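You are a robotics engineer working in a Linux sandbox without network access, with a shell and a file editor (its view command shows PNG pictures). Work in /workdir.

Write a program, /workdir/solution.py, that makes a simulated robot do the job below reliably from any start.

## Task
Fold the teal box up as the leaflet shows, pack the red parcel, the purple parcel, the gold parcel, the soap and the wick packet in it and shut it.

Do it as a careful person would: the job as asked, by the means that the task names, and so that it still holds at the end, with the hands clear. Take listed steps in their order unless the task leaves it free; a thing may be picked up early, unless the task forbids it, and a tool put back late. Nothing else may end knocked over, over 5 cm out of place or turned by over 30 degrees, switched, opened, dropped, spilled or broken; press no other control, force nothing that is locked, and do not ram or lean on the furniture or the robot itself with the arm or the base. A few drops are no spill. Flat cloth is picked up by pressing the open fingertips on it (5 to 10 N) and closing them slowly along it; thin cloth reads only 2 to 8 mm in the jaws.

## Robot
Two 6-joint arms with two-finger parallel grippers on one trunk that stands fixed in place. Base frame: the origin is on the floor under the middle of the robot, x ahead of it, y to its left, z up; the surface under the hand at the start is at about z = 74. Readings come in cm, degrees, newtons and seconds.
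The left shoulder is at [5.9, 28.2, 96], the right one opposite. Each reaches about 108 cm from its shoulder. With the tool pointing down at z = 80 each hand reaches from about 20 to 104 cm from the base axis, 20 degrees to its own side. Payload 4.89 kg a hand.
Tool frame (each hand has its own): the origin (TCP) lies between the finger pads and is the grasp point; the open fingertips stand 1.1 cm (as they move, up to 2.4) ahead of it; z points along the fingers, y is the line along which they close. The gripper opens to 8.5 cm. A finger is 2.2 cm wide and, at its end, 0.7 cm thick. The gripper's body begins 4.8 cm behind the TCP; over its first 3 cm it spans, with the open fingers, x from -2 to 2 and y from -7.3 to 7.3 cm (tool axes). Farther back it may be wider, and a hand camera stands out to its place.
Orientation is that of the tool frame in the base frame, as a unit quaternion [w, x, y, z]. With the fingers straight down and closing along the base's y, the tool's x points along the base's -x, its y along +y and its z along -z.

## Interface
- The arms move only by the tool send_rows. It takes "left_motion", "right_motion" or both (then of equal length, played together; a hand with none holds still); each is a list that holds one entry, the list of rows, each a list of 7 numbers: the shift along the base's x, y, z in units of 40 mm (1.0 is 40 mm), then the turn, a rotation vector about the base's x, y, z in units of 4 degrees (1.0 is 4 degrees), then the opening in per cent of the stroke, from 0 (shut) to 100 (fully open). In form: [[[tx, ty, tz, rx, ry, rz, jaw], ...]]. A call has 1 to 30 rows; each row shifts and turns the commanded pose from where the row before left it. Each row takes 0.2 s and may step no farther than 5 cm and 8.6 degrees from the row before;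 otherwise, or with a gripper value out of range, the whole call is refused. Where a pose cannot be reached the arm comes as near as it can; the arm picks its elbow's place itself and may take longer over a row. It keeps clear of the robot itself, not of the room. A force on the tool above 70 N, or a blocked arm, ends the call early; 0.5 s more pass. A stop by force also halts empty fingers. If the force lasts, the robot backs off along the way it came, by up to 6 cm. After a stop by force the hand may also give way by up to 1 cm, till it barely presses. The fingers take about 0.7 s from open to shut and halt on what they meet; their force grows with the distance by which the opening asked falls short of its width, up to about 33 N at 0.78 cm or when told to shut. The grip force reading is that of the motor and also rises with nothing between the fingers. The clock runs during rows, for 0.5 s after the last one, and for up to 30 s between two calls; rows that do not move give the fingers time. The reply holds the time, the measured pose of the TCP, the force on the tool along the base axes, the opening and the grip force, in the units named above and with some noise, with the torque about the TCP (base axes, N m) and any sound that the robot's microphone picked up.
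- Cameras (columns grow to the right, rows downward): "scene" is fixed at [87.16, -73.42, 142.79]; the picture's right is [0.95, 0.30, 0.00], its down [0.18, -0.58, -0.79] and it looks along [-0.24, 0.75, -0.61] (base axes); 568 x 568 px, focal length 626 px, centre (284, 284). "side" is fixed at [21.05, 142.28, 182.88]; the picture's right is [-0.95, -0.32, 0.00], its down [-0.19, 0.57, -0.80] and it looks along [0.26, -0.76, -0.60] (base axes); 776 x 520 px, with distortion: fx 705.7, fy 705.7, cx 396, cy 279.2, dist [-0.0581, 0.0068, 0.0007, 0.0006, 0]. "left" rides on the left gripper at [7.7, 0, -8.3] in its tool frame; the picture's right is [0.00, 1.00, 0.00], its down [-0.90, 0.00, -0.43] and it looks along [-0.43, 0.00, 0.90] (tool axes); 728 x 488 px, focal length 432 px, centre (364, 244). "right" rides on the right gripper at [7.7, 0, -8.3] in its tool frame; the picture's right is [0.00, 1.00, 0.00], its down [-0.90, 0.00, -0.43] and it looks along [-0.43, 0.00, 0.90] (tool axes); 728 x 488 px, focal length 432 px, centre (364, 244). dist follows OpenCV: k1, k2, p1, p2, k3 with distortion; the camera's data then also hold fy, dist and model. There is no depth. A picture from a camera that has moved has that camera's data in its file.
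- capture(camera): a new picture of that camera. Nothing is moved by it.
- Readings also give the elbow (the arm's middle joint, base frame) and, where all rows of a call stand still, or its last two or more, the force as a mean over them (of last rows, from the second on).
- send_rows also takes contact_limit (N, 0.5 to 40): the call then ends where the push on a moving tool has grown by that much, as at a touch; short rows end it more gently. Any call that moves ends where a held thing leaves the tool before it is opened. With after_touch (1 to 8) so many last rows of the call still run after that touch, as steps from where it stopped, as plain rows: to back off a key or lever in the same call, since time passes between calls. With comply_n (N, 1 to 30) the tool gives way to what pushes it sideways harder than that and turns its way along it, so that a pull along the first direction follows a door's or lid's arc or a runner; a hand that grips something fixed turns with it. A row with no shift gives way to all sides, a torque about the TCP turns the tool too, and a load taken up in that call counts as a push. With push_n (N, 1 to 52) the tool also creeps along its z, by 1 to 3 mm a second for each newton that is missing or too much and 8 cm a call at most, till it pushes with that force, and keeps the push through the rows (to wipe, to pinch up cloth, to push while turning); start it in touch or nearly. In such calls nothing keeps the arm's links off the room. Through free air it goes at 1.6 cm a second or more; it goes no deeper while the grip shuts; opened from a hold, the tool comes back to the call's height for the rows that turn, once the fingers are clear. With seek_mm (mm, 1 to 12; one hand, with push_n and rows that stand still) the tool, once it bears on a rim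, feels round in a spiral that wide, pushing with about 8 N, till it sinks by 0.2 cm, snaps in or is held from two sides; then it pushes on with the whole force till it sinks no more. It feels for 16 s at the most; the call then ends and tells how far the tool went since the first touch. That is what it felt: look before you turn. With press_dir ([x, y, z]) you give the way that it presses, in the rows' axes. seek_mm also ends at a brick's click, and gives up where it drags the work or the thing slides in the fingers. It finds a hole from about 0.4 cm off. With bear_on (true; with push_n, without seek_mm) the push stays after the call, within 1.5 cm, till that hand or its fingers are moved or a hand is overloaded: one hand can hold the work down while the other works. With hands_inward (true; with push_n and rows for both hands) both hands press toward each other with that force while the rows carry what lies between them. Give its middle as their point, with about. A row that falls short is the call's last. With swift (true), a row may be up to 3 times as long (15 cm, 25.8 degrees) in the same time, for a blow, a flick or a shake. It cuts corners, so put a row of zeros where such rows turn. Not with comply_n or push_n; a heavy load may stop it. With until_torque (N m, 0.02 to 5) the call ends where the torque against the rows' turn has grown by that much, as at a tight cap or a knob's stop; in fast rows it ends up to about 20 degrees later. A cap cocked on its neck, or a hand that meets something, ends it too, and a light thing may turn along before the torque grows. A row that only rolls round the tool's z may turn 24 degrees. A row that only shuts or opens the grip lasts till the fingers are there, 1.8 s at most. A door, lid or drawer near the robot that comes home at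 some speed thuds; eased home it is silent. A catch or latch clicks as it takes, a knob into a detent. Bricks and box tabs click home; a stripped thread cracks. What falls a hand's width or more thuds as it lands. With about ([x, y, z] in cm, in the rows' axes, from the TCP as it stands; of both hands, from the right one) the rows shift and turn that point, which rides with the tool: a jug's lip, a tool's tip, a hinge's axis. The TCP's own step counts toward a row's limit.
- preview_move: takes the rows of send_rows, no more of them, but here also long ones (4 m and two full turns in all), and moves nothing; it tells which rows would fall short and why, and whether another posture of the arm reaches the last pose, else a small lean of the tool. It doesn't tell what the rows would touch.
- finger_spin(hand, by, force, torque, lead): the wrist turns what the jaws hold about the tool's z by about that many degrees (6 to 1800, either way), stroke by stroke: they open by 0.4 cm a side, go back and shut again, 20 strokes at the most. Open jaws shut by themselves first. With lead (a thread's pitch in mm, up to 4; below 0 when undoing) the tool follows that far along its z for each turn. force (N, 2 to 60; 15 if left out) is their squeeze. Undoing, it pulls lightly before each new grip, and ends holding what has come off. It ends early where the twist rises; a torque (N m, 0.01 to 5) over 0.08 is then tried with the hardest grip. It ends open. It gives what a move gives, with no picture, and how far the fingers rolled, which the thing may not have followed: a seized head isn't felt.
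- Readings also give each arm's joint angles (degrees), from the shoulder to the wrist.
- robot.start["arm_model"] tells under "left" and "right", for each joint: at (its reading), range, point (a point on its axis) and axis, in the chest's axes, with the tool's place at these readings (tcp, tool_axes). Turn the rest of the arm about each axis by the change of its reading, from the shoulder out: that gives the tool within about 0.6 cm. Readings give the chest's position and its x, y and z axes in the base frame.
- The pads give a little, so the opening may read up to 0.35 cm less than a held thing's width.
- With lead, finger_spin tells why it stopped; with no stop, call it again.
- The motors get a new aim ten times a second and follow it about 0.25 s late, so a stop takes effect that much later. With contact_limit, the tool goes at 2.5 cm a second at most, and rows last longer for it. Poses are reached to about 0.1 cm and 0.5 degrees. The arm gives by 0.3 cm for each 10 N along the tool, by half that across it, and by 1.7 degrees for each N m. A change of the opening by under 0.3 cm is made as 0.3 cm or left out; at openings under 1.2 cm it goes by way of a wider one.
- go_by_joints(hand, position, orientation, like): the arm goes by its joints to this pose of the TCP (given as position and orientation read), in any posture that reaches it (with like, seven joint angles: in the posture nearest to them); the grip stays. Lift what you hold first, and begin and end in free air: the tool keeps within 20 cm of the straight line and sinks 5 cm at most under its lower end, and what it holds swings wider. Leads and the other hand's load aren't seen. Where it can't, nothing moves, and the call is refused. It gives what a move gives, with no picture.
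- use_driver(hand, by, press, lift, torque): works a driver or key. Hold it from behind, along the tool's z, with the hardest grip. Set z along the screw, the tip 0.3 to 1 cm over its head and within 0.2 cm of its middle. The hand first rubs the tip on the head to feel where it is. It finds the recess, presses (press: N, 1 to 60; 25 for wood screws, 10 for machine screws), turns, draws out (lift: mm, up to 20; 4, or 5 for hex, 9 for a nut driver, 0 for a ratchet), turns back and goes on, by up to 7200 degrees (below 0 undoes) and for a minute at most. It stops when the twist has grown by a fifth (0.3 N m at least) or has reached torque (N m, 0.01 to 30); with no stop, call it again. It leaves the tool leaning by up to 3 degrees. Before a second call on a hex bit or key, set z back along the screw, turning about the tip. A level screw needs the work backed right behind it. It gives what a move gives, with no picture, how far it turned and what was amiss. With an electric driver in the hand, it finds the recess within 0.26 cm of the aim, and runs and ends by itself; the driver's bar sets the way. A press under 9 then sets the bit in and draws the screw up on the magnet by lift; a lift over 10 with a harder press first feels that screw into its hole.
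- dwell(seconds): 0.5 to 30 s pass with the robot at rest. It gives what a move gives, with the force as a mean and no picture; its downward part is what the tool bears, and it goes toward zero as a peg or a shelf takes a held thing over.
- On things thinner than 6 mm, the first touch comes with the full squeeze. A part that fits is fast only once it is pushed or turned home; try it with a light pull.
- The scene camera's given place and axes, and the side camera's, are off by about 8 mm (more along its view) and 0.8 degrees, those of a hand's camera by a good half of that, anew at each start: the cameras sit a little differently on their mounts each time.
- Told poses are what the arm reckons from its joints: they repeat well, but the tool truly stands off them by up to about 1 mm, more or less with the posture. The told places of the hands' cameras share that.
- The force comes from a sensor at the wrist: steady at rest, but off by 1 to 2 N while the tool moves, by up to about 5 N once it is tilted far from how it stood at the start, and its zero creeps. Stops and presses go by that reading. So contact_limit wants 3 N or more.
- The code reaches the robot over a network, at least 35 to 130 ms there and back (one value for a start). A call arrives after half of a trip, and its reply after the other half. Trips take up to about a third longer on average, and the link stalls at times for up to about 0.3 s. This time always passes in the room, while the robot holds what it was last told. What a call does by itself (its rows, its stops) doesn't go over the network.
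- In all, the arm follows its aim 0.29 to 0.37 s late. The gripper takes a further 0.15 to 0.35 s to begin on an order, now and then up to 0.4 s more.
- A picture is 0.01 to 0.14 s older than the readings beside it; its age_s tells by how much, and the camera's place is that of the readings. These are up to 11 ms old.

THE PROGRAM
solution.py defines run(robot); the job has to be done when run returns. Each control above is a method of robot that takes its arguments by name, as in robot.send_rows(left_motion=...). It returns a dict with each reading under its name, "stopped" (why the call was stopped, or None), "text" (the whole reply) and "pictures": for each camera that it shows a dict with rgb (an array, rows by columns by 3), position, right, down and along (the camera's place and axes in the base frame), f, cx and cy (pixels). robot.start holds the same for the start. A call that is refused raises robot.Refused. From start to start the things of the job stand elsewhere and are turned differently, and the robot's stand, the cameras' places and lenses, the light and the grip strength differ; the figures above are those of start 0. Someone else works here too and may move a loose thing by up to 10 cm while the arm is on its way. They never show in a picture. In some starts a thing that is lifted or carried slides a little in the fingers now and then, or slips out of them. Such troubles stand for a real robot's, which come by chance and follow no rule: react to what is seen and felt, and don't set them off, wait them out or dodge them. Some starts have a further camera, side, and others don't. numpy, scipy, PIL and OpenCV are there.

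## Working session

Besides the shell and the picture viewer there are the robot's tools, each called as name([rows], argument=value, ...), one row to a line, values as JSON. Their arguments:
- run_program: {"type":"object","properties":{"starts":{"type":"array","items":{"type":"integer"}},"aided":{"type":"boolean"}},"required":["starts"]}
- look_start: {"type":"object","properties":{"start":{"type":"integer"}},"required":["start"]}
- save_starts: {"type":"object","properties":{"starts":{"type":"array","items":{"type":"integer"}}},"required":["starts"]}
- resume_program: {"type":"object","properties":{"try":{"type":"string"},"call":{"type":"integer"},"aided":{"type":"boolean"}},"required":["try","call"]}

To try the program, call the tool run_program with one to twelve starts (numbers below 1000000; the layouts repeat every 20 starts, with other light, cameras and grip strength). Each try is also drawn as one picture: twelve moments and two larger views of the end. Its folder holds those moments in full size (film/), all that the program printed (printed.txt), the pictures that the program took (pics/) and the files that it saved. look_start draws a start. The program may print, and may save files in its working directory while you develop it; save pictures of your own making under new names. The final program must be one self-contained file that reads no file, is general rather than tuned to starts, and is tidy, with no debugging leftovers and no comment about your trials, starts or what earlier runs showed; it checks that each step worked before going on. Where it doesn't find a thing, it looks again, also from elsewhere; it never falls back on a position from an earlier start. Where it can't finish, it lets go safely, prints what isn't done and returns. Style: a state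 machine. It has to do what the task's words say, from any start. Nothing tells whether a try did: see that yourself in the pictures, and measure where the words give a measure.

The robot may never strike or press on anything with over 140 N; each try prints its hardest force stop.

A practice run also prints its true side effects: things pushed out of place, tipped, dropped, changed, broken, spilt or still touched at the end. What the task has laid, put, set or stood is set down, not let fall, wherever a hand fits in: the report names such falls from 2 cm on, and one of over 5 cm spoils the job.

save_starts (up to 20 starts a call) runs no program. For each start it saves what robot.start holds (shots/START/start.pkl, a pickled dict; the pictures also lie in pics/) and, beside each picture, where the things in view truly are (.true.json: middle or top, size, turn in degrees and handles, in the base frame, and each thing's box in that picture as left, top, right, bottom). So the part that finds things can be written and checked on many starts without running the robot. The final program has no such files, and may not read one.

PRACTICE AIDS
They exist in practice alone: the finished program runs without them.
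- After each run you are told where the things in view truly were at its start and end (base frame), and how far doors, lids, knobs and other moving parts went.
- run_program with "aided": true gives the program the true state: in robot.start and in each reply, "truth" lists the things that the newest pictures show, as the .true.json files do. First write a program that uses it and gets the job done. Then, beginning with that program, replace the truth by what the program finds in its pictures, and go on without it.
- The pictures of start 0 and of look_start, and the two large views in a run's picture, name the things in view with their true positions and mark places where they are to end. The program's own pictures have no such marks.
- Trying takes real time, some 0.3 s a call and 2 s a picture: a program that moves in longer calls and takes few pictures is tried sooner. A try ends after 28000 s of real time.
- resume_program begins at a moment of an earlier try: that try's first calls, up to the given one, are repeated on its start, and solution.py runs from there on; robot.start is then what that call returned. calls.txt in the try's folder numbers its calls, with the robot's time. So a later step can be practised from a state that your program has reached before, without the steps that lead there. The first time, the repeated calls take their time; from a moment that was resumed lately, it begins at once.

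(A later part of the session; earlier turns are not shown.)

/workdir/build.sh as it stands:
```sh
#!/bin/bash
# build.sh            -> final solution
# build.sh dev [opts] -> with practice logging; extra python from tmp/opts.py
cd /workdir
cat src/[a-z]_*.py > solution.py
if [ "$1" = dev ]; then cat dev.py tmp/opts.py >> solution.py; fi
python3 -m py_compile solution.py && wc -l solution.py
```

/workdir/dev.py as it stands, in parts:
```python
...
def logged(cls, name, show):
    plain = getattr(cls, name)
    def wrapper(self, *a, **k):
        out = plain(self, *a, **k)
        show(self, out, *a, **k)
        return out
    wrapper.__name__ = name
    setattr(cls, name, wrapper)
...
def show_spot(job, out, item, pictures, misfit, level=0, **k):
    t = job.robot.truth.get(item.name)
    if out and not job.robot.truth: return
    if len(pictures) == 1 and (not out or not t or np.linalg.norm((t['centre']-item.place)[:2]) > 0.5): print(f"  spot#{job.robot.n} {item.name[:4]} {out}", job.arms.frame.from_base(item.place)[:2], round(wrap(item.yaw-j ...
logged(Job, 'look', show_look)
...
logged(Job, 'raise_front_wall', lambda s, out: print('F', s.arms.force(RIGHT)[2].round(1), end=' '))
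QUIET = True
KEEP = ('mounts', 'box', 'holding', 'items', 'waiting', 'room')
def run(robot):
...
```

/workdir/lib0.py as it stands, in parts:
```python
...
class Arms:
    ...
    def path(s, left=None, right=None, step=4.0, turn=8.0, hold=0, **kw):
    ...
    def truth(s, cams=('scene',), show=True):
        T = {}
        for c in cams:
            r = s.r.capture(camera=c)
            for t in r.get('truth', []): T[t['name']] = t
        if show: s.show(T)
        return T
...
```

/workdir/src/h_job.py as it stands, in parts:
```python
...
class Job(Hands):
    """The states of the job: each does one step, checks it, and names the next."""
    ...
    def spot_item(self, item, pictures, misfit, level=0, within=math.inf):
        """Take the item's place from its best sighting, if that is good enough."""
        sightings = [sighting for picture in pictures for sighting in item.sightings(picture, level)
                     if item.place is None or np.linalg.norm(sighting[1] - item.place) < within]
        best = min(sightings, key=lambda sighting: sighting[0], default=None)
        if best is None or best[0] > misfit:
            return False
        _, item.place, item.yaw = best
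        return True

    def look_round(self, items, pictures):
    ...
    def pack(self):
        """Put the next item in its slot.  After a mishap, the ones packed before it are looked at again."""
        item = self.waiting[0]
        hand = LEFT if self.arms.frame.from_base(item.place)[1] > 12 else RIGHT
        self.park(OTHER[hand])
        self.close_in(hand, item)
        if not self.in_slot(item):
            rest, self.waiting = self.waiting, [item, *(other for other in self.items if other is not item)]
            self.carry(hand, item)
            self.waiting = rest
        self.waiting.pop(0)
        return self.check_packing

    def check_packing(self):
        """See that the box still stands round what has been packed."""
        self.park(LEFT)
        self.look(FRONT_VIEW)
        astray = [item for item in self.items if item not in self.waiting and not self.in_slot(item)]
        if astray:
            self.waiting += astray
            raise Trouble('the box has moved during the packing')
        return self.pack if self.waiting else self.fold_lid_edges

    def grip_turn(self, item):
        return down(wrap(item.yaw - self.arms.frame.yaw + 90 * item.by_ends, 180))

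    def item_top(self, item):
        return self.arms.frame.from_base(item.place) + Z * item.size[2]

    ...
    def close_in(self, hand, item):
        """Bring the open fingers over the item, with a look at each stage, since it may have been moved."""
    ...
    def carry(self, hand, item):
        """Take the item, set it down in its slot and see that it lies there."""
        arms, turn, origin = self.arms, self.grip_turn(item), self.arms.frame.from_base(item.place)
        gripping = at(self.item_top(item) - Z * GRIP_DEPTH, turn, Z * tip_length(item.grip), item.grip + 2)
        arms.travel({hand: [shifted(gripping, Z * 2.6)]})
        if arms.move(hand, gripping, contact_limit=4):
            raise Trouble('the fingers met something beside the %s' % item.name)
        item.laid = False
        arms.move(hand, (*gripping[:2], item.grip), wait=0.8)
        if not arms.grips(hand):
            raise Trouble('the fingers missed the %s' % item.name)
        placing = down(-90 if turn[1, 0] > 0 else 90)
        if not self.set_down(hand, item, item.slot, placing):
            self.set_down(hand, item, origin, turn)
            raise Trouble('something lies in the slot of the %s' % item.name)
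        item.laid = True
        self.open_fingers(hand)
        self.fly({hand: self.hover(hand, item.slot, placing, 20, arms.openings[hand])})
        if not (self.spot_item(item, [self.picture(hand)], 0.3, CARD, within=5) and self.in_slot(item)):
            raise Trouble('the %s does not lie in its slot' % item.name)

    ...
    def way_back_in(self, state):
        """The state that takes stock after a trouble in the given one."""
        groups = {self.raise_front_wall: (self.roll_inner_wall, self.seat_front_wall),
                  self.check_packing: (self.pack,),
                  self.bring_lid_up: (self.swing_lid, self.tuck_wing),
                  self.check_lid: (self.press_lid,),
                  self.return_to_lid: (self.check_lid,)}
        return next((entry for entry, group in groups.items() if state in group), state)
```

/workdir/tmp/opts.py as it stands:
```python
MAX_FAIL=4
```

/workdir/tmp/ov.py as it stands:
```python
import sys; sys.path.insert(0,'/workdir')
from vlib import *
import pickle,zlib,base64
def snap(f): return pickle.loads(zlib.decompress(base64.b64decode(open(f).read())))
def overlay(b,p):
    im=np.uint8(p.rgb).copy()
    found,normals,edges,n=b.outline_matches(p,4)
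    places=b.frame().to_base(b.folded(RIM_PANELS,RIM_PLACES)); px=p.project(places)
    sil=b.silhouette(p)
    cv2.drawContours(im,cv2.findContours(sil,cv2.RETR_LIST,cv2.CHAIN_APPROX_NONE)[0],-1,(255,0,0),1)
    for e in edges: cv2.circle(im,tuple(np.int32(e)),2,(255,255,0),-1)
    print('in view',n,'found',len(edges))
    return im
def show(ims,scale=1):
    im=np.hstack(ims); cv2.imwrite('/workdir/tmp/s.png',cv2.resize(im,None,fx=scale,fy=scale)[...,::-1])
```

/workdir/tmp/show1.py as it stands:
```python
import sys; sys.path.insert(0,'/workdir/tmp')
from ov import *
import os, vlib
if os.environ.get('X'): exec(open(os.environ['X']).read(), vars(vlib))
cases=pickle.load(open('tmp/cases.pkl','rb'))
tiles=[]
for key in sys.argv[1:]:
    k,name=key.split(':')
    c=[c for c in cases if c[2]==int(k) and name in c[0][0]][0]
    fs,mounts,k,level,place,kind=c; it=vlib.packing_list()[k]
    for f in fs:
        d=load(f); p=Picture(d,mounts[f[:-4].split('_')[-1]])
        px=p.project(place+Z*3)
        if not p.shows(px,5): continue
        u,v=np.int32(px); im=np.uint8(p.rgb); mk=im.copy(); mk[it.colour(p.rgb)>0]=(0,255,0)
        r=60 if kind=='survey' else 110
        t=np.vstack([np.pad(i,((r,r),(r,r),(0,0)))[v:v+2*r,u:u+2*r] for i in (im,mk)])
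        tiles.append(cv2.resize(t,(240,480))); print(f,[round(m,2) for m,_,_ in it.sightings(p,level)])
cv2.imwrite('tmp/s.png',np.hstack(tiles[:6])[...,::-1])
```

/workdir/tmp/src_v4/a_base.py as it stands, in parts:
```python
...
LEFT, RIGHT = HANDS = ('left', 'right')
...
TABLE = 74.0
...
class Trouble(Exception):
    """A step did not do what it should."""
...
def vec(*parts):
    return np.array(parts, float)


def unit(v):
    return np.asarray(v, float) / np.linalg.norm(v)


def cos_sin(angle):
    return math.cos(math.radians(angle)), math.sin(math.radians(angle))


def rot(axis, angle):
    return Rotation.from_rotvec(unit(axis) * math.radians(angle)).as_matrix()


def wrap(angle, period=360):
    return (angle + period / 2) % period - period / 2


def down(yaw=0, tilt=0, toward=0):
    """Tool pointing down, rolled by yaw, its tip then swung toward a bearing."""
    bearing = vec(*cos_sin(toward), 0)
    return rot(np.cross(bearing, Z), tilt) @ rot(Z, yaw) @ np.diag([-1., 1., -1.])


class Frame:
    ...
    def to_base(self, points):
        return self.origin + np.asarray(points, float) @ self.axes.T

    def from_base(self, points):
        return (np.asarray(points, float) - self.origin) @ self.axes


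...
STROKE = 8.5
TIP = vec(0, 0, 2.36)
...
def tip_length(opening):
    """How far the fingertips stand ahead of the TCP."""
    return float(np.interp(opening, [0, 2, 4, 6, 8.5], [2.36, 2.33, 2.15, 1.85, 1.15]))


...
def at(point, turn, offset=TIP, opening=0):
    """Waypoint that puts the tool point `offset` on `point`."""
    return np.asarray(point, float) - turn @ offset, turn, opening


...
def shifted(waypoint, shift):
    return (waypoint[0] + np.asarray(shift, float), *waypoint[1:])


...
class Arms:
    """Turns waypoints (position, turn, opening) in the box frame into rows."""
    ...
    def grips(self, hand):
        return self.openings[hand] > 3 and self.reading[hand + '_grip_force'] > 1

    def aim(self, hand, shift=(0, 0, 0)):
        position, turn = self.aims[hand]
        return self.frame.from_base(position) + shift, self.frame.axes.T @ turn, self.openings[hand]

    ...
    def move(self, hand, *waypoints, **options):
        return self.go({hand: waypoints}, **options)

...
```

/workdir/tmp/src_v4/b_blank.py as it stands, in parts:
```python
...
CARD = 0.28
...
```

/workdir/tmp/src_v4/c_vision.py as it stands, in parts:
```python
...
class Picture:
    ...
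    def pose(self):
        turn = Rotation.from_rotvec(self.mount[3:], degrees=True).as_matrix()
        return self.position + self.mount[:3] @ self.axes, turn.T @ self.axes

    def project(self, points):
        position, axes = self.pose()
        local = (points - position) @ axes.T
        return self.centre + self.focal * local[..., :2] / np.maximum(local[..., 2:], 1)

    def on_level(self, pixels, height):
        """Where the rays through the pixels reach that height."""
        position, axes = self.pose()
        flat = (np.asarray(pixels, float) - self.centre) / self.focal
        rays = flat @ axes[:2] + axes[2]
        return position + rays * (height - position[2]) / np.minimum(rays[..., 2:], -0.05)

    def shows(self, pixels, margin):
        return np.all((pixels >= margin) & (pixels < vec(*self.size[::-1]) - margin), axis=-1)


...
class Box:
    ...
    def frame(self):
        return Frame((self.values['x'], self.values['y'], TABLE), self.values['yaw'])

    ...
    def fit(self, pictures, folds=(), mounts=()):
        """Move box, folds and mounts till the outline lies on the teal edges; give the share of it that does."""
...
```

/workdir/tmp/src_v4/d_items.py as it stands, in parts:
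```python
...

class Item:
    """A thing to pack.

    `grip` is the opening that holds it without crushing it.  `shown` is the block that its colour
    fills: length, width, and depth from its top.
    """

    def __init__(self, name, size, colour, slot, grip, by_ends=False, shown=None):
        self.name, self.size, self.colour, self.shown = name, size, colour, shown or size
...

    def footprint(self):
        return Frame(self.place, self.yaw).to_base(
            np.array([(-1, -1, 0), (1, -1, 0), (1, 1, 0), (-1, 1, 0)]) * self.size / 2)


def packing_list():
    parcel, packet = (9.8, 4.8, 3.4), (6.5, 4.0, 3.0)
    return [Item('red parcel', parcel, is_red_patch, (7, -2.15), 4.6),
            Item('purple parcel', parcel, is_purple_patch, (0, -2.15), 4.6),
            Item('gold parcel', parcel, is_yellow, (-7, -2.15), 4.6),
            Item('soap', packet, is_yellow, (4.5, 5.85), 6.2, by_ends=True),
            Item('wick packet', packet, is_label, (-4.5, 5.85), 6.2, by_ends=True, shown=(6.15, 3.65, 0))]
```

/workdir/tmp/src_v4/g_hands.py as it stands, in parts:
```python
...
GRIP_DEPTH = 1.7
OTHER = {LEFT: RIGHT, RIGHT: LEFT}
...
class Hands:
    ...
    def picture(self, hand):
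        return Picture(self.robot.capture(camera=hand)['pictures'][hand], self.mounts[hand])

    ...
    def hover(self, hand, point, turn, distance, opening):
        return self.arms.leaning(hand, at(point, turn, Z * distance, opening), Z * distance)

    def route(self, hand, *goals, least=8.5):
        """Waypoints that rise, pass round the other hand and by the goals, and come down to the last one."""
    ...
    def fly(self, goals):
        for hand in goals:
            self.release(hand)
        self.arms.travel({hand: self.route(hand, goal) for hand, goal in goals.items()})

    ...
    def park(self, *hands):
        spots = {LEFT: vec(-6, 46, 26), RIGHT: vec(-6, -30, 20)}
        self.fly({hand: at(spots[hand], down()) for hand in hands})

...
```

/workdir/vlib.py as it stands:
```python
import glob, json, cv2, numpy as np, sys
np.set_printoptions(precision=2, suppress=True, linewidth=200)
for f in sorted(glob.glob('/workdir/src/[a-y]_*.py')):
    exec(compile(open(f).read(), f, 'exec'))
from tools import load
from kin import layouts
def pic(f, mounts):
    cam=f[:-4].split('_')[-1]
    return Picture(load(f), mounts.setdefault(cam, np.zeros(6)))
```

View /workdir/tmp/s.png

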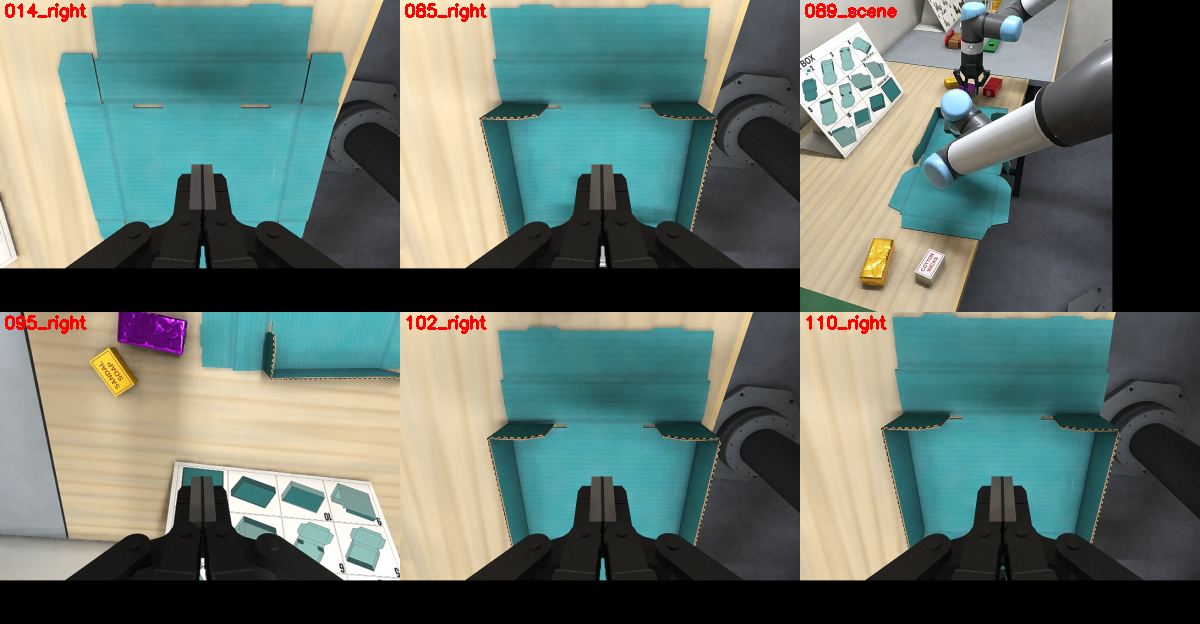

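```bash
cd /workdir; python3 - <<'EOF'
import sys; sys.path.insert(0,'tmp')
from ov import *
import glob
for n in (9,47,61,68,98,114):
    d=snap(f'runs/065_start144/snap_{n}.txt'); print(n,[round(d['box'][k],1) for k in ('x','y','yaw')],[(np.round(p[:2],1).tolist(),round(y)) for p,y in d['items'][:2]])
for n in (177,):
    d=snap(f'runs/065_start144/snap_{n}.txt'); print(n,[(np.round(p[:2],1).tolist(),round(y)) for p,y in d['items'][:2]])
EOF
```

```text
9 [np.float64(71.1), np.float64(-19.2), np.float64(6.5)] [([67.2, -50.2], 83), ([74.9, -48.3], 85)]
47 [np.float64(68.0), np.float64(-17.0), np.float64(6.0)] [([67.2, -50.2], 83), ([74.9, -48.3], 85)]
61 [np.float64(68.0), np.float64(-17.0), np.float64(6.0)] [([67.2, -50.2], 83), ([74.9, -48.3], 85)]
68 [np.float64(68.0), np.float64(-17.0), np.float64(6.1)] [([67.2, -50.2], 83), ([74.9, -48.3], 85)]
98 [np.float64(64.4), np.float64(-16.1), np.float64(5.4)] [([67.2, -50.1], 85), ([76.7, -43.2], 85)]
114 [np.float64(64.5), np.float64(-16.0), np.float64(5.2)] [([67.2, -50.1], 85), ([76.7, -43.2], 85)]
177 [([71.8, -17.6], 95), ([76.7, -43.2], 85)]
```

```bash
cd /workdir; python3 - <<'EOF'
import sys; sys.path.insert(0,'tmp')
from ov import *
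import glob,json
for run,k,ns in (('065_start145',0,(132,148)),('064_start149',3,(178,193))):
    for n in ns:
        d=snap(f'runs/{run}/snap_{n}.txt'); print(run,n,[round(float(d['box'][k]),1) for k in ('x','y','yaw')],np.round(d['items'][k][0][:2],1),round(d['items'][k][1]))
EOF
sed -n '136,160p' runs/065_start145/calls.txt | tr '\n' ';'; ls runs/065_start145/pics/*.png | sed 's/.*\///' | sed -n '24,40p' | tr '\n' ' '
```

```text
065_start145 132 [61.9, -10.5, -18.6] [ 94.3 -35.3] 128
065_start145 148 [61.8, -10.4, -18.7] [ 78.1 -29.9] -51
064_start149 178 [61.4, 1.2, 5.6] [ 50.5 -37.9] 18
064_start149 193 [61.4, 1.2, 5.5] [ 53.4 -29.3] 19
136 398.8 s capture;137 401.1 s send_rows;138 401.2 s capture;139 402.5 s send_rows;140 404.3 s send_rows;141 406.8 s send_rows;142 408.8 s send_rows;143 408.9 s capture;144 411.4 s send_rows;145 414.1 s send_rows;146 417.2 s send_rows;147 422.4 s send_rows;148 422.4 s capture;149 424.5 s send_rows;150 429.6 s send_rows;151 429.6 s capture;152 432.0 s send_rows;153 432.1 s capture;154 433.4 s send_rows;155 435.2 s send_rows;156 437.4 s send_rows;157 441.9 s send_rows;158 445.1 s send_rows;159 447.0 s send_rows;160 448.6 s send_rows;166_left.png 171_right.png 173_right.png 178_scene.png 183_right.png 186_right.png 189_right.png 198_right.png 202_right.png 205_right.png 207_right.png 217_right.png 220_right.png 223_left.png 225_left.png 235_left.png 238_right.png 
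```

```bash
cd /workdir; python3 tools.py 065_start145 3 0.5 '171_right' '178_scene' '183_right' '186_right' '189_right' '198_right'
```

```text
runs/065_start145 ['171_right.png', '178_scene.png', '183_right.png', '186_right.png', '189_right.png', '198_right.png']
```

View /workdir/tmp/s.png

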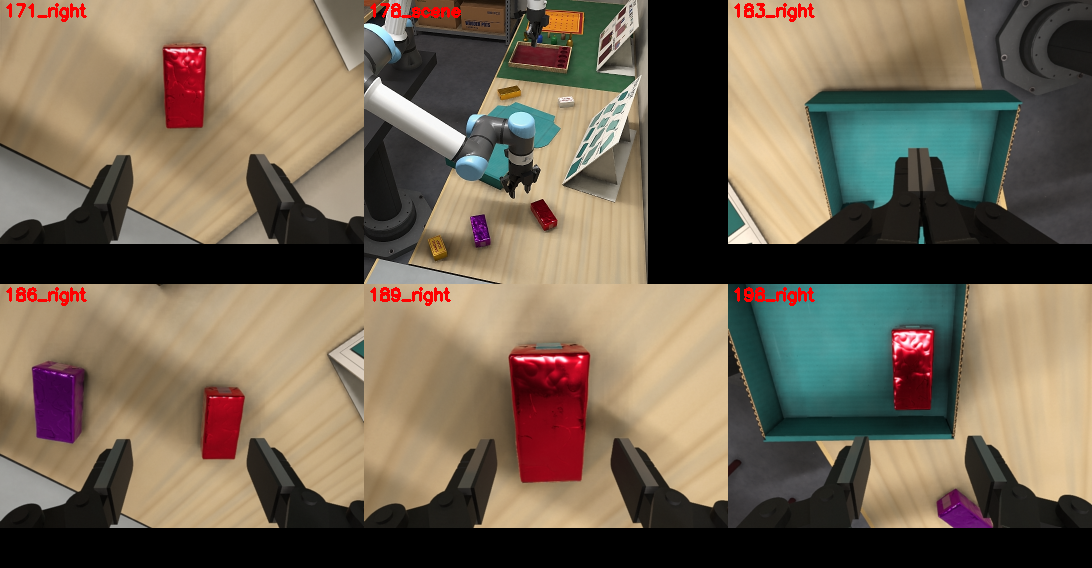

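```bash
cd /workdir; cat snap.sh; cat > tmp/inject.py <<'EOF'
import random
RNG = random.Random(SEED)
_travel, _set_down, DROPPED = Arms.travel, Job.set_down, collections.Counter()
def set_down(self, hand, item, place, turn):
    Arms.drop = DROPPED[item.name] < EACH and item.name[:4] in WHICH and place is item.slot
    DROPPED[item.name] += 1; Arms.item = item
    return _set_down(self, hand, item, place, turn)
def travel(self, paths, **o):
    if o.get('carrying') and Arms.drop:
        (hand, path), = paths.items()
        k = int(RNG.uniform(*SHARE) * (len(path) - 1))
        path = path[:k] + [(p, t, w + 1.2) for p, t, w in path[k:k + 4]]
        _travel(self, {hand: path}, **o)
        t = {t['name']: t for t in self.robot.r.capture(camera=hand)['truth'] + self.robot.r.capture(camera='scene')['truth']}.get(Arms.item.name); self.robot.n += 2
        print('\nDROP', Arms.item.name[:4], k, 'at', (path[k][0] + path[k][1] @ TIP).round(1), '->', t and (self.frame.from_base(t['centre']).round(1), round(wrap(t['yaw'] - self.frame.yaw, 180)), t.get('tilt')), end=' ')
        return True
    return _travel(self, paths, **o)
Arms.travel, Job.set_down = travel, set_down
STOP_AT, DWELL, MAX_FAIL = 'fold_lid_edges', 0.5, 5
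EOF
./snap.sh 065_start153 130 "SEED, EACH, SHARE, WHICH = 1, 1, (0.1, 0.95), ('red ', 'purp', 'gold', 'soap', 'wick')
$(cat tmp/inject.py)"
```

```text
#!/bin/bash
# snap.sh RUN CALL [python opts...]
f=runs/$1/snap_$2.txt; shift; shift
echo "SNAP='$(cat $f)'" > tmp/opts.py
for o in "$@"; do echo "$o" >> tmp/opts.py; done
./build.sh dev
1551 solution.py
```

resume_program(try="065_start153", call=130, aided=true)

```text
start 153: the program ran to its end; ended at 693 s after 187 calls; force stops 0; side effects: purple parcel was let fall 4 cm into its place; picture: runs/066_start153/film.png
truly, at the start (base frame, cm): teal box middle [68.2, -8.3, 74.1], turned 5.0 degrees; red parcel middle [52.5, -35.7, 75.7], turned -100.0 degrees; teal box inside top [68.1, -8.1, 74.3], turned 5.0 degrees; purple parcel middle [78.7, -38.7, 75.7], turned -29.0 degrees; gold parcel middle [55.1, 41.6, 75.7], turned 159.0 degrees; soap middle [67.1, -34.2, 75.5], turned 179.0 degrees; wick packet middle [70.5, 45.8, 75.5], turned 150.0 degrees; teal box lid flap middle [65.2, 28.0, 74.1], turned to 0.0 degrees (shut 90.0, open 0.0); teal box lid middle [66.2, 16.3, 74.1], turned to 0.0 degrees (shut 90.0, open 0.0); teal box left lid wing middle [52.6, 15.6, 74.1], turned to 0.0 degrees (shut 90.0, open 0.0); teal box left front ear middle [54.6, -22.2, 74.1], turned to 0.0 degrees (shut 90.0, open 0.0); teal box right lid wing middle [79.7, 17.8, 74.1], turned to 0.0 degrees (shut 90.0, open 0.0); teal box back wall middle [67.2, 4.3, 74.1], turned to -0.0 degrees (shut 90.0, open 0.0); teal box inner wall middle [69.6, -26.4, 74.1], turned to 0.0 degrees (shut 90.0, open 0.0); teal box wall top middle [69.4, -23.7, 74.1], turned to -0.0 degrees (shut 90.0, open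 0.0); teal box front wall middle [69.2, -20.9, 74.1], turned to -0.0 degrees (shut 90.0, open 0.0)
truly, at the end (base frame, cm): teal box middle [67.7, -7.3, 74.1], turned 4.0 degrees; red parcel middle [74.9, -9.1, 76.0], turned -86.0 degrees; teal box inside top [67.7, -7.1, 74.3], turned 4.0 degrees; purple parcel middle [69.2, -12.3, 78.5], turned -76.0 degrees; gold parcel middle [55.1, 41.6, 75.7], turned 159.0 degrees; soap middle [67.1, -34.2, 75.5], turned 179.0 degrees; wick packet middle [70.5, 45.8, 75.5], turned 150.0 degrees; teal box wall top middle [68.5, -17.1, 79.1], turned to 84.6 degrees (shut 90.0, open 0.0); teal box inner wall middle [68.4, -16.7, 76.7], turned to 94.5 degrees (shut 90.0, open 0.0); teal box front wall middle [68.5, -17.4, 76.6], turned to 89.4 degrees (shut 90.0, open 0.0); teal box right front ear middle [77.7, -16.4, 76.7], turned to 89.6 degrees (shut 90.0, open 0.0); teal box left front ear middle [59.3, -17.8, 76.6], turned to 89.6 degrees (shut 90.0, open 0.0); teal box right side middle [79.9, -6.4, 76.6], turned to 88.9 degrees (shut 90.0, open 0.0); teal box left side middle [55.6, -8.2, 76.6], turned to 89.9 degrees (shut 90.0, open 0.0); teal box right back ear middle [76.5, 2.9, 76.6], turned to 96.2 degrees (shut 90.0, open 0.0); teal box left back ear middle [57.7, 1.5, 76.6], turned to 96.9 degrees (shut 90.0, open 0.0)
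truly, parts that move: teal box lid flap turns from 90 (shut) to 0 (open) degrees: 0 at the start, 0 to 2 on the way, 1.4 at the end; teal box lid turns from 90 (shut) to 0 (open) degrees: 0 at the start, -2.7 to 14.3 on the way, -0.7 at the end; teal box left lid wing turns from 90 (shut) to 0 (open) degrees: 0 at the start, 0 to 0.1 on the way, 0 at the end; teal box left front ear turns from 90 (shut) to 0 (open) degrees: 0 at the start, -45.8 to 151.2 on the way, 89.6 at the end; teal box right lid wing turns from 90 (shut) to 0 (open) degrees: 0 at the start, 0 to 0 on the way, 0 at the end; teal box back wall turns from 90 (shut) to 0 (open) degrees: -0 at the start, -0.4 to 31.7 on the way, 0.6 at the end; teal box inner wall turns from 90 (shut) to 0 (open) degrees: 0 at the start, 0 to 107.3 on the way, 94.5 at the end; teal box wall top turns from 90 (shut) to 0 (open) degrees: -0 at the start, -0 to 98.4 on the way, 84.6 at the end
] -82 err[-0.32  0.86] 2 z78.5
  spot#233 purp False [ 1.44 -5.98] -82 err[-0.32  0.86] 2 z78.5
!! #233 the purple parcel is not found at rest
    top=85 inner=94 fbear=96 nbear=97
<pa239>  spot#242 purp True [ 1.48 -6.  ] -81 err[-0.34  0.87] 1 z78.5
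  spot#244 purp False [ 1.48 -6.  ] -81 err[-0.34  0.87] 1 z78.5
  spot#246 purp True [ 1.45 -6.  ] -81 err[-0.31  0.87] 1 z78.5
  spot#248 purp False [ 1.45 -6.  ] -81 err[-0.31  0.87] 1 z78.5
  spot#250 purp True [ 1.44 -5.99] -81 err[-0.3   0.86] 1 z78.5
  spot#252 purp False [ 1.44 -5.99] -81 err[-0.3   0.86] 1 z78.5
  spot#254 purp True [ 1.48 -6.  ] -81 err[-0.34  0.87] 1 z78.5
  spot#256 purp False [ 1.48 -6.  ] -81 err[-0.34  0.87] 1 z78.5
  spot#258 purp True [ 1.46 -5.99] -81 err[-0.32  0.85] 1 z78.5
  spot#260 purp False [ 1.46 -5.99] -81 err[-0.32  0.85] 1 z78.5
!! #260 the purple parcel is not found at rest
    top=85 inner=94 fbear=96 nbear=97
<pa266>  spot#269 purp True [ 1.42 -5.98] -81 err[-0.31  0.9 ] 1 z78.5
  spot#271 purp False [ 1.42 -5.98] -81 err[-0.31  0.9 ] 1 z78.5
  spot#273 purp True [ 1.44 -5.95] -81 err[-0.33  0.86] 1 z78.5
  spot#275 purp False [ 1.44 -5.95] -81 err[-0.33  0.86] 1 z78.5
  spot#277 purp True [ 1.44 -5.99] -81 err[-0.33  0.9 ] 1 z78.5
  spot#279 purp False [ 1.44 -5.99] -81 err[-0.33  0.9 ] 1 z78.5
  spot#281 purp True [ 1.43 -5.92] -81 err[-0.31  0.84] 1 z78.5
  spot#283 purp False [ 1.43 -5.92] -81 err[-0.31  0.84] 1 z78.5
  spot#285 purp True [ 1.42 -5.96] -81 err[-0.31  0.87] 2 z78.5
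  spot#287 purp False [ 1.42 -5.96] -81 err[-0.31  0.87] 2 z78.5
!! #287 the purple parcel is not found at rest
    top=85 inner=94 fbear=96 nbear=97
<pa293>  spot#296 purp True [ 1.43 -6.01] -81 err[-0.32  0.86] 1 z78.5
  spot#298 purp False [ 1.43 -6.01] -81 err[-0.32  0.86] 1 z78.5
  spot#300 purp True [ 1.41 -6.01] -81 err[-0.3   0.86] 1 z78.5
  spot#302 purp False [ 1.41 -6.01] -81 err[-0.3   0.86] 1 z78.5
  spot#304 purp True [ 1.41 -6.02] -81 err[-0.3   0.88] 1 z78.5
  spot#306 purp False [ 1.41 -6.02] -81 err[-0.3   0.88] 1 z78.5
  spot#308 purp True [ 1.41 -6.03] -81 err[-0.31  0.88] 1 z78.5
  spot#310 purp False [ 1.41 -6.03] -81 err[-0.31  0.88] 1 z78.5
  spot#312 purp True [ 1.43 -6.01] -81 err[-0.32  0.86] 1 z78.5
  spot#314 purp False [ 1.43 -6.01] -81 err[-0.32  0.86] 1 z78.5
!! #314 the purple parcel is not found at rest
    top=85 inner=94 fbear=96 nbear=97
Not done, from "pack" on: the purple parcel is not found at rest
END t692 top=85 inner=94 fbear=96 nbear=97
```

```bash
cd /workdir; python3 - <<'EOF'
p='src/d_items.py'; s=open(p).read()
a=s.index('class Item:'); b=s.index('    def footprint(self):')
new='''BEARINGS = np.array([cos_sin(angle) for angle in range(0, 360, 10)])
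CORNERS = np.array([(x, y, z) for z in (-1, 1) for x in (-1, 1) for y in (-1, 1)])
ROUNDING = 0.4
LENGTH, WIDTH, HEIGHT = range(3)
Sighting = collections.namedtuple('Sighting', 'misfit place yaw picture outline')


def extent(points):
    """How far a flat shape stretches toward each bearing."""
    return (points @ BEARINGS.T).max(axis=0)


class Item:
    """A thing to pack.

    The fingers take it across its length or width, and hold it without crushing it if they shut
    by `squeeze` beyond that.  `shown` is the block that its colour fills, from its top down.
    """

    def __init__(self, name, size, colour, slot, across, squeeze, shown=None):
        self.name, self.size, self.colour, self.shown = name, vec(*size), colour, vec(*shown or size)
        self.slot, self.across, self.squeeze = vec(*slot, CARD), across, squeeze
        self.grip = size[across] - squeeze
        self.place, self.yaw, self.laid = None, 0, False

    def sightings(self, picture, level=0):
        """Blobs of the item's colour, each taken for the item lying flat that far above the table."""
        top, (camera, _) = TABLE + level + self.size[2], picture.pose()
        corners = (CORNERS * (self.shown / 2 - ROUNDING))[:4, :2]
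        shrink = (camera[2] - top) / (camera[2] - top + self.shown[2])

        def misses(pose, seen):
            x, y, yaw, swell = pose
            upper = (x, y) + corners @ rot(Z, yaw)[:2, :2].T
            lower = camera[:2] + (upper - camera[:2]) * shrink
            return extent(np.vstack([upper, lower])) + ROUNDING + swell - seen

        gap = int(0.8 * picture.focal / (camera[2] - top)) | 1
        mask = cv2.morphologyEx(np.uint8(self.colour(picture.rgb)), cv2.MORPH_CLOSE,
                                cv2.getStructuringElement(cv2.MORPH_ELLIPSE, (gap, gap)))
        found = []
        for contour in cv2.findContours(mask, cv2.RETR_EXTERNAL, cv2.CHAIN_APPROX_SIMPLE)[0]:
            outline = cv2.convexHull(contour)[:, 0]
            hull = np.float32(picture.on_level(outline, top)[:, :2])
            middle, sides, angle = cv2.minAreaRect(hull)
            if picture.shows(outline, 2).all() and 0.35 < np.prod(sides) / np.prod(self.shown[:2]) < 2.5:
                best = min((least_squares(misses, vec(*middle, angle + turn, 0), args=(extent(hull),), loss='soft_l1',
                                          f_scale=0.1) for turn in (0, 90)), key=lambda fit: fit.cost)
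                x, y, yaw, swell = best.x
                misfit = np.abs(best.fun).mean() + 0.3 * max(0, abs(swell) - 0.2)
                found.append(Sighting(misfit, vec(x, y, TABLE + level), yaw, picture, outline))
        return found

    def lie(self, sightings):
        """The item's middle and axes, however it has come to lie, from its outlines seen from several places."""
        corners = CORNERS * np.maximum(0, self.shown / 2 - ROUNDING)

        def misses(pose):
            points = pose[:3] + Rotation.from_rotvec(pose[3:]).apply(corners)
            return np.concatenate([
                (extent(picture.project(points)) - extent(outline)) * math.dist(picture.position, pose[:3])
                / picture.focal + ROUNDING for *_, picture, outline in sightings])

        turns = Rotation.from_euler('zxy', [(self.yaw, roll, pitch) for roll in (-30, 30, 90) for pitch in (-40, 40)],
                                    degrees=True).as_rotvec()
        best = min((least_squares(misses, [*self.place + Z * 3, *turn], loss='soft_l1', f_scale=0.1)
                    for turn in turns), key=lambda fit: fit.cost)
        axes = Rotation.from_rotvec(best.x[3:]).as_matrix()
        axes *= np.sign(axes[2, HEIGHT])
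        return best.x[:3] - axes[:, HEIGHT] * (self.size[2] - self.shown[2]) / 2, axes

'''
s=s[:a]+new+s[b:]
s=s.replace("(7, -2.15), 4.6)","(7, -2.15), WIDTH, 0.2)").replace("(0, -2.15), 4.6)","(0, -2.15), WIDTH, 0.2)").replace("(-7, -2.15), 4.6)","(-7, -2.15), WIDTH, 0.2)")
s=s.replace("6.2, by_ends=True","LENGTH, 0.3")
s=s.replace("""Rotation.from_euler('zxy', [(self.yaw, roll, pitch) for roll in (-30, 30, 90) for pitch in (-40, 40)],
                                    degrees=True).as_rotvec()""","""Rotation.from_euler('ZYX', [(self.yaw, pitch, roll) for pitch in (-40, 0, 40) for roll in (-30, 30, 90)],
                                    degrees=True).as_rotvec()""")
open(p,'w').write(s)

p='src/g_hands.py'; s=open(p).read()
a=s.index('    def set_down(self')
s=s[:a]+'''    def take(self, hand, item, tips, turn, grip):
        """Feel the way in till the fingertips stand on either side of the item, and close them."""
        gripping = at(tips, turn, Z * tip_length(grip), grip + 2)
        if self.arms.move(hand, gripping, contact_limit=4):
            raise Trouble('the fingers met something beside the %s' % item.name)
        item.laid = False
        self.arms.move(hand, (*gripping[:2], grip), wait=0.8)
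        if not self.arms.grips(hand):
            raise Trouble('the fingers missed the %s' % item.name)

    def set_down(self, hand, item, place, turn):
        """Carry the held item low to a place and lower it till it touches; tell whether it got all the way."""
        arms = self.arms
        start, held, opening = arms.aim(hand)
        rest, tip = place + Z * (item.size[2] - GRIP_DEPTH), Z * tip_length(opening)
        drawn_in = vec(min(start[0], 12), *start[1:]), held, opening
        item.place = None
        path = self.route(hand, drawn_in, at(rest + Z * 5.5, turn, tip, opening), least=4)
        item.place = arms.frame.to_base(start * (1, 1, 0))
        if not arms.travel({hand: path}, carrying=True):
            arms.move(hand, at(rest - Z * 0.5, turn, tip, opening), contact_limit=4, carrying=True)
        here = arms.position(hand) + turn @ tip
        item.place = arms.frame.to_base(here * (1, 1, 0))
        if not arms.grips(hand):
            raise Trouble('the %s has left the fingers' % item.name)
        return here[2] < rest[2] + 0.7

    def open_fingers(self, hand):
        """Let go of what rests on something, and draw back clear of it."""
        position, turn, opening = self.arms.aim(hand)
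        self.arms.move(hand, (position, turn, min(STROKE, opening + 1.0)), wait=0.6)
        self.arms.travel({hand: [self.arms.aim(hand, -5 * turn[:, 2])]})
'''
open(p,'w').write(s)

p='src/h_job.py'; s=open(p).read()
s=s.replace('''        """Take the item's place from its best sighting, if that is good enough."""
        sightings = [sighting for picture in pictures for sighting in item.sightings(picture, level)
                     if item.place is None or np.linalg.norm(sighting[1] - item.place) < within]
        best = min(sightings, key=lambda sighting: sighting[0], default=None)
        if best is None or best[0] > misfit:
            return False
        _, item.place, item.yaw = best
        return True
''','''        """Take the item's place from its best sighting and give that, if it is good enough."""
        sightings = [sighting for picture in pictures for sighting in item.sightings(picture, level)
                     if sighting.misfit < misfit
                     and (item.place is None or math.dist(sighting.place, item.place) < within)]
        best = min(sightings, key=lambda sighting: sighting.misfit, default=None)
        if best:
            item.place, item.yaw = best.place, best.yaw
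        return best
''')
s=s.replace('''        item = self.waiting[0]
        hand = LEFT if self.arms.frame.from_base(item.place)[1] > 12 else RIGHT
        self.park(OTHER[hand])
        self.close_in(hand, item)
''','''        item = self.waiting[0]
        hand = self.hand_for(item)
        self.close_in(hand, item)
''')
s=s.replace('''        return self.pack if self.waiting else self.fold_lid_edges

    def grip_turn(self, item):
        return down(wrap(item.yaw - self.arms.frame.yaw + 90 * item.by_ends, 180))
''','''        if not self.waiting:
            return self.fold_lid_edges
        return self.set_right if self.shaken else self.pack

    def set_right(self):
        """An item that has come to lean on something, or to lie on its side, is laid flat on the open lid."""
        arms, item, sightings = self.arms, self.waiting[0], []
        hand = self.hand_for(item)
        for shift in ((0, 0, 8), (3, 9, 0), (3, -9, 0), (-6, 0, 0)):
            self.fly({hand: self.hover(hand, self.item_top(item) + shift, down(), 24, STROKE)})
            sightings += filter(None, [self.spot_item(item, [self.picture(hand)], 0.8, within=14)])
        self.shaken = False
        if len(sightings) < 2:
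            return self.pack
        middle, axes = item.lie(sightings)
        middle, axes = arms.frame.from_base(middle), arms.frame.axes.T @ axes
        tilt = math.degrees(math.acos(axes[2, HEIGHT]))
        if tilt < 12 and middle[2] < item.size[2] / 2 + 1.2:
            return self.pack
        across = np.argmin(np.abs(axes[2]) + (item.size > 7) + Z * 0.2)
        closing = axes[:, across] * np.sign(axes[1, across])
        sideways = unit(np.cross(axes[:, HEIGHT] + Z, closing))
        turn, grip = np.column_stack([sideways, closing, np.cross(sideways, closing)]), item.size[across] - item.squeeze
        self.fly({hand: at(middle, turn, Z * 9, grip + 2)})
        self.take(hand, item, middle, turn, grip)
        righted = rot(np.cross(axes[:, HEIGHT], Z), tilt - 45 * (across == HEIGHT)) @ turn
        lifted = arms.aim(hand, Z * 6)
        arms.travel({hand: [lifted, (lifted[0], righted, grip)]}, carrying=True)
        self.set_down(hand, item, vec(0, 23, CARD), righted)
        self.open_fingers(hand)
        return self.set_right

    def hand_for(self, item):
        """The hand on the item's side; the other one makes way."""
        hand = LEFT if self.item_top(item)[1] > 12 else RIGHT
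        self.park(OTHER[hand])
        return hand

    def grip_turn(self, item):
        return down(wrap(item.yaw - self.arms.frame.yaw + 90 * (item.across == LENGTH), 180))
''')
s=s.replace('''        gripping = at(self.item_top(item) - Z * GRIP_DEPTH, turn, Z * tip_length(item.grip), item.grip + 2)
        arms.travel({hand: [shifted(gripping, Z * 2.6)]})
        if arms.move(hand, gripping, contact_limit=4):
            raise Trouble('the fingers met something beside the %s' % item.name)
        item.laid = False
        arms.move(hand, (*gripping[:2], item.grip), wait=0.8)
        if not arms.grips(hand):
            raise Trouble('the fingers missed the %s' % item.name)
''','''        tips = self.item_top(item) - Z * GRIP_DEPTH
        arms.travel({hand: [at(tips + Z * 2.6, turn, Z * tip_length(item.grip), item.grip + 2)]})
        self.take(hand, item, tips, turn, item.grip)
''')
s=s.replace("self.check_packing: (self.pack,),","self.check_packing: (self.pack, self.set_right),")
open(p,'w').write(s)
EOF
python3 - <<'EOF'
import numpy as np
print(6.5-0.3, 4.8-0.2)
EOF
grep -n "by_ends\|sightings(" -r src dev.py fake*.py tmp/reg*.py tmp/show1.py | cut -c1-150
```

```text
6.2 4.6
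src/d_items.py:68:    def sightings(self, picture, level=0):
src/h_job.py:73:        sightings = [sighting for picture in pictures for sighting in item.sightings(picture, level)
fake.py:53:    sd=job.set_down; job.set_down=lambda h,i,p,t:(sd(h,i,p,t),setattr(i,'yaw',job.arms.frame.yaw+90*(not i.by_ends)))[0]
tmp/reg.py:15:        for m,pl,y in it.sightings(p,level):
tmp/reg.py:37:                spots=[(m,pl) for m,pl,y in it.sightings(p,level) if m<0.47 and np.linalg.norm((pl-place)[:2])>2] if kind=='survey' else
tmp/show1.py:18:        tiles.append(cv2.resize(t,(240,480))); print(f,[round(m,2) for m,_,_ in it.sightings(p,level)])
```

```bash
cd /workdir; python3 - <<'EOF'
p='src/h_job.py'; s=open(p).read()
s=s.replace('''        self.open_fingers(hand)
        return self.set_right
''','''        self.open_fingers(hand)
        return self.pack
''')
open(p,'w').write(s)
p='dev.py'; s=open(p).read()
s=s.replace("QUIET = True\n","""def show_lie(item, out, sightings):
    t = JOB.robot.truth.get(item.name)
    print(f'  lie n{len(sightings)}', JOB.arms.frame.from_base(out[0]).round(1), f'tilt {math.degrees(math.acos(out[1][2, 2])):.0f}', out[1][2], t and f"err{t['centre'] - out[0]} t{t.get('tilt')}")
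logged(Item, 'lie', show_lie)
QUIET = True
""")
s=s.replace("""    if len(pictures) == 1 and (not out""","""    if len(pictures) == 1 and job.now != 'set_right' and (not out""").replace("{item.name[:4]} {out}","{item.name[:4]} {bool(out)}")
open(p,'w').write(s)
EOF
sed -i 's/90\*(not i.by_ends)/90*(i.across==1)/' fake.py; sed -i 's/for m,pl,y in it/for m,pl,y,*_ in it/g' tmp/reg.py; sed -i 's/for m,_,_ in/for m,*_ in/' tmp/show1.py
sed -i "s/'fold_lid_edges', 0.5, 5/'fold_lid_edges', 0.5, 3/" tmp/inject.py
./snap.sh 065_start153 130 "SEED, EACH, SHARE, WHICH = 1, 1, (0.1, 0.95), ('red ', 'purp', 'gold', 'soap', 'wick')
$(cat tmp/inject.py)"
```

```text
1626 solution.py
```

resume_program(try="065_start153", call=130, aided=true)

```text
start 153: the program ran to its end; ended at 1075 s after 387 calls; force stops 0; side effects: none; picture: runs/067_start153/film.png
truly, at the start (base frame, cm): teal box middle [68.2, -8.3, 74.1], turned 5.0 degrees; red parcel middle [52.5, -35.7, 75.7], turned -100.0 degrees; teal box inside top [68.1, -8.1, 74.3], turned 5.0 degrees; purple parcel middle [78.7, -38.7, 75.7], turned -29.0 degrees; gold parcel middle [55.1, 41.6, 75.7], turned 159.0 degrees; soap middle [67.1, -34.2, 75.5], turned 179.0 degrees; wick packet middle [70.5, 45.8, 75.5], turned 150.0 degrees; teal box lid flap middle [65.2, 28.0, 74.1], turned to 0.0 degrees (shut 90.0, open 0.0); teal box lid middle [66.2, 16.3, 74.1], turned to 0.0 degrees (shut 90.0, open 0.0); teal box left lid wing middle [52.6, 15.6, 74.1], turned to 0.0 degrees (shut 90.0, open 0.0); teal box left front ear middle [54.6, -22.2, 74.1], turned to 0.0 degrees (shut 90.0, open 0.0); teal box right lid wing middle [79.7, 17.8, 74.1], turned to 0.0 degrees (shut 90.0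, open 0.0); teal box back wall middle [67.2, 4.3, 74.1], turned to -0.0 degrees (shut 90.0, open 0.0); teal box inner wall middle [69.6, -26.4, 74.1], turned to 0.0 degrees (shut 90.0, open 0.0); teal box wall top middle [69.4, -23.7, 74.1], turned to -0.0 degrees (shut 90.0, open 0.0); teal box front wall middle [69.2, -20.9, 74.1], turned to -0.0 degrees (shut 90.0, open 0.0)
truly, at the end (base frame, cm): teal box middle [67.7, -7.2, 74.1], turned 4.0 degrees; red parcel middle [74.8, -9.0, 76.0], turned -86.0 degrees; teal box inside top [67.7, -7.1, 74.3], turned 4.0 degrees; purple parcel middle [67.8, -9.7, 76.0], turned -86.0 degrees; gold parcel middle [60.8, -9.7, 76.0], turned 94.0 degrees; soap middle [71.7, -0.8, 75.8], turned -176.0 degrees; wick packet middle [62.7, -2.1, 75.8], turned -176.0 degrees; teal box wall top middle [68.4, -17.1, 79.1], turned to 84.7 degrees (shut 90.0, open 0.0); teal box inner wall middle [68.4, -16.7, 76.7], turned to 94.5 degrees (shut 90.0, open 0.0); teal box front wall middle [68.5, -17.4, 76.6], turned to 89.4 degrees (shut 90.0, open 0.0); teal box left side middle [55.6, -8.1, 76.6], turned to 89.9 degrees (shut 90.0, open 0.0); teal box right side middle [79.9, -6.3, 76.6], turned to 88.9 degrees (shut 90.0, open 0.0); teal box left back ear middle [57.6, 1.6, 76.6], turned to 96.8 degrees (shut 90.0, open 0.0); teal box right back ear middle [76.5, 3.0, 76.6], turned to 96.2 degrees (shut 90.0, open 0.0); teal box lid flap middle [65.1, 29.1, 74.2], turned to 0.2 degrees (shut 90.0, open 0.0); teal box back wall middle [66.8, 5.4, 74.2], turned to 1.0 degrees (shut 90.0, open 0.0)
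truly, parts that move: teal box lid flap turns from 90 (shut) to 0 (open) degrees: 0 at the start, -0.9 to 1.4 on the way, 0.2 at the end; teal box lid turns from 90 (shut) to 0 (open) degrees: 0 at the start, -1.2 to 0 on the way, -1.2 at the end; teal box left lid wing turns from 90 (shut) to 0 (open) degrees: 0 at the start, 0 to 0.1 on the way, 0 at the end; teal box left front ear turns from 90 (shut) to 0 (open) degrees: 0 at the start, 0 to 89.6 on the way, 89.6 at the end; teal box right lid wing turns from 90 (shut) to 0 (open) degrees: 0 at the start, 0 to 0 on the way, 0 at the end; teal box back wall turns from 90 (shut) to 0 (open) degrees: -0 at the start, -0 to 1 on the way, 1 at the end; teal box inner wall turns from 90 (shut) to 0 (open) degrees: 0 at the start, 0 to 94.5 on the way, 94.5 at the end; teal box wall top turns from 90 (shut) to 0 (open) degrees: -0 at the start, -0 to 84.7 on the way, 84.7 at the end
<pa130>
DROP red  2 at [-14.6 -24.5   6.2] -> (array([-14.8, -24.6,   1.7]), 78, 0) !! #142 the red parcel has left the fingers
    flap=1 top=85 inner=94 fbear=96 nbear=97
<seri148><pa157>  spot#162 red  False [-14.7  -24.57] 78 err[-5.37 -5.23] 1 z75.7
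  spot#164 red  False [-14.7  -24.57] 78 err[-5.37 -5.23] 1 z75.7
  spot#166 red  False [-14.7  -24.57] 78 err[-5.37 -5.23] 1 z75.7
g 8.4<pa194>
DROP purp 9 at [ 1.  -5.5  8.6] -> (array([ 0.5, -4. ,  4.2]), -84, 28) !! #205 the purple parcel has left the fingers
    top=85 inner=94 fbear=96 nbear=97
<seri211>  lie n4 [ 0.5 -3.9  4.5] tilt 30 [-0.5   0.03  0.87] err[-0.04 -0.09 -0.34] t28

DROP purp 0 at [ 0.5 -4.  10.3] -> (array([-0.2, -4. ,  2. ]), 88, 0) !! #228 the purple parcel has left the fingers
    flap=1 lid=-1 fbear=96 nbear=97
<seri234><pa243>  spot#246 purp False [ 0.05 23.01] -72 err[  1.66 -26.98] -20 z76.0
  spot#248 purp False [ 0.05 23.01] -72 err[  1.66 -26.98] -20 z76.0
!! #266 the fingers met something beside the purple parcel
    lid=-1 top=85 inner=94 fbear=96 nbear=97
<seri272>  lie n4 [ 0.  -4.   2.6] tilt 12 [ 0.01 -0.21  0.98] err[-0.15 -0.01 -0.61] t0
BLOCKED 15.5<pa289>g 9.1<pa306><pa312>
DROP gold 5 at [-8.6 34.8  4. ] -> (array([-8.8, 37.4,  2. ]), -41, 1) !! #323 the gold parcel has left the fingers
    flap=-1 top=85 fbear=96 nbear=97
<seri329>  lie n3 [-8.8 37.4  2.7] tilt 7 [ 0.08 -0.1   0.99] err[ 0.09 -0.02 -0.66] t1
<pa338>g 12.2<pa355><pa361><pa367>
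DROP soap 5 at [  0.7 -12.2   8.6] -> (array([  2. , -18.9,   1.5]), 9, 180) !! #378 the soap has left the fingers
    back=1 top=85 inner=94 fbear=96 nbear=97
<seri384><pa393>  spot#396 soap False [-6.98 -1.99] 88 err[ 10.05 -16.31] -79 z75.5
  spot#398 soap False [-6.98 -1.99] 88 err[ 10.05 -16.31] -79 z75.5
g 16.7<pa420><pa426><pa432><pa438>
DROP wick 7 at [ 1.5 31.1  4. ] -> (array([ 2.3, 34.4,  1.8]), -20, 0) !! #449 the wick packet has left the fingers
    lid=-1 back=1 fbear=96 nbear=97
<seri455><pa464>  spot#467 wick False [-1.13 20.21] -34 err[ 2.44 14.36] 14 z75.8
  spot#469 wick False [-1.13 20.21] -34 err[ 2.44 14.36] 14 z75.8
g 11.1<pa491><pa497><pa503><pa509>END t1074 back=1 top=85 inner=94 fbear=96 nbear=97
```

```bash
cd /workdir; cat tmp/exp3.py; ls runs | sed -n '50,60p' | tr '\n' ' '; ls runs/05[2-4]*/snap* | head -3
```

```text
MAX_FAIL=1;DWELL=1
def FIRST(job):
    job.now='x'
    arms=job.arms; R=job.robot.r; rng=np.random.default_rng(1)
    def jaw(hand,ask,n=5,dz=0,**k):
        asks=ask if isinstance(ask,list) else [ask]
        r=R.send_rows(**{hand+'_motion':[[[0,0,dz*(-1)**i,0,0,0,100*a/8.5] for i,a in enumerate(asks+asks[-1:]*(n-1))]]},**k); arms.openings[hand]=asks[-1]
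        arms.reading=r
        if r['stopped']: arms.settle(hand); print('S',end='')
        return r[hand+'_grip_width'],r[hand+'_grip_force'],r['stopped']
    for item,(tag,proc,count) in zip(job.items,PROCS):
        hand=LEFT if item is job.items[2] else RIGHT
        job.park(OTHER[hand])
        job.close_in(hand,item)
        turn=job.grip_turn(item)
        gripping = at(job.item_top(item) - Z * GRIP_DEPTH, turn, Z * tip_length(item.width), 6.6)
        arms.travel({hand: [shifted(gripping, Z * 2.6)]})
        arms.move(hand, gripping, contact_limit=4)
        out=[]
        for k in range(count):
            arms.move(hand,(gripping[0]+turn[:,1]*rng.uniform(-.2,.2),rot(Z,rng.uniform(-1.5,1.5))@turn,6.6),wait=0.4)
            w,g,s=proc(lambda *a,**kw:jaw(hand,*a,**kw))
            out.append(g)
            if g<2.6: break
            jaw(hand,6.6,1)
        print(tag,len(out),'last',w,g,'hist',np.bincount(np.int32(out)))
        job.open_fingers(hand); arms.settle(hand)
    return None
044_start55 045_start47 046_start60 046_start63 046_start64 046_start65 046_start66 046_start67 047_start63 048_start63 049_start63 ls: cannot access 'runs/05[2-4]*/snap*': No such file or directory
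```

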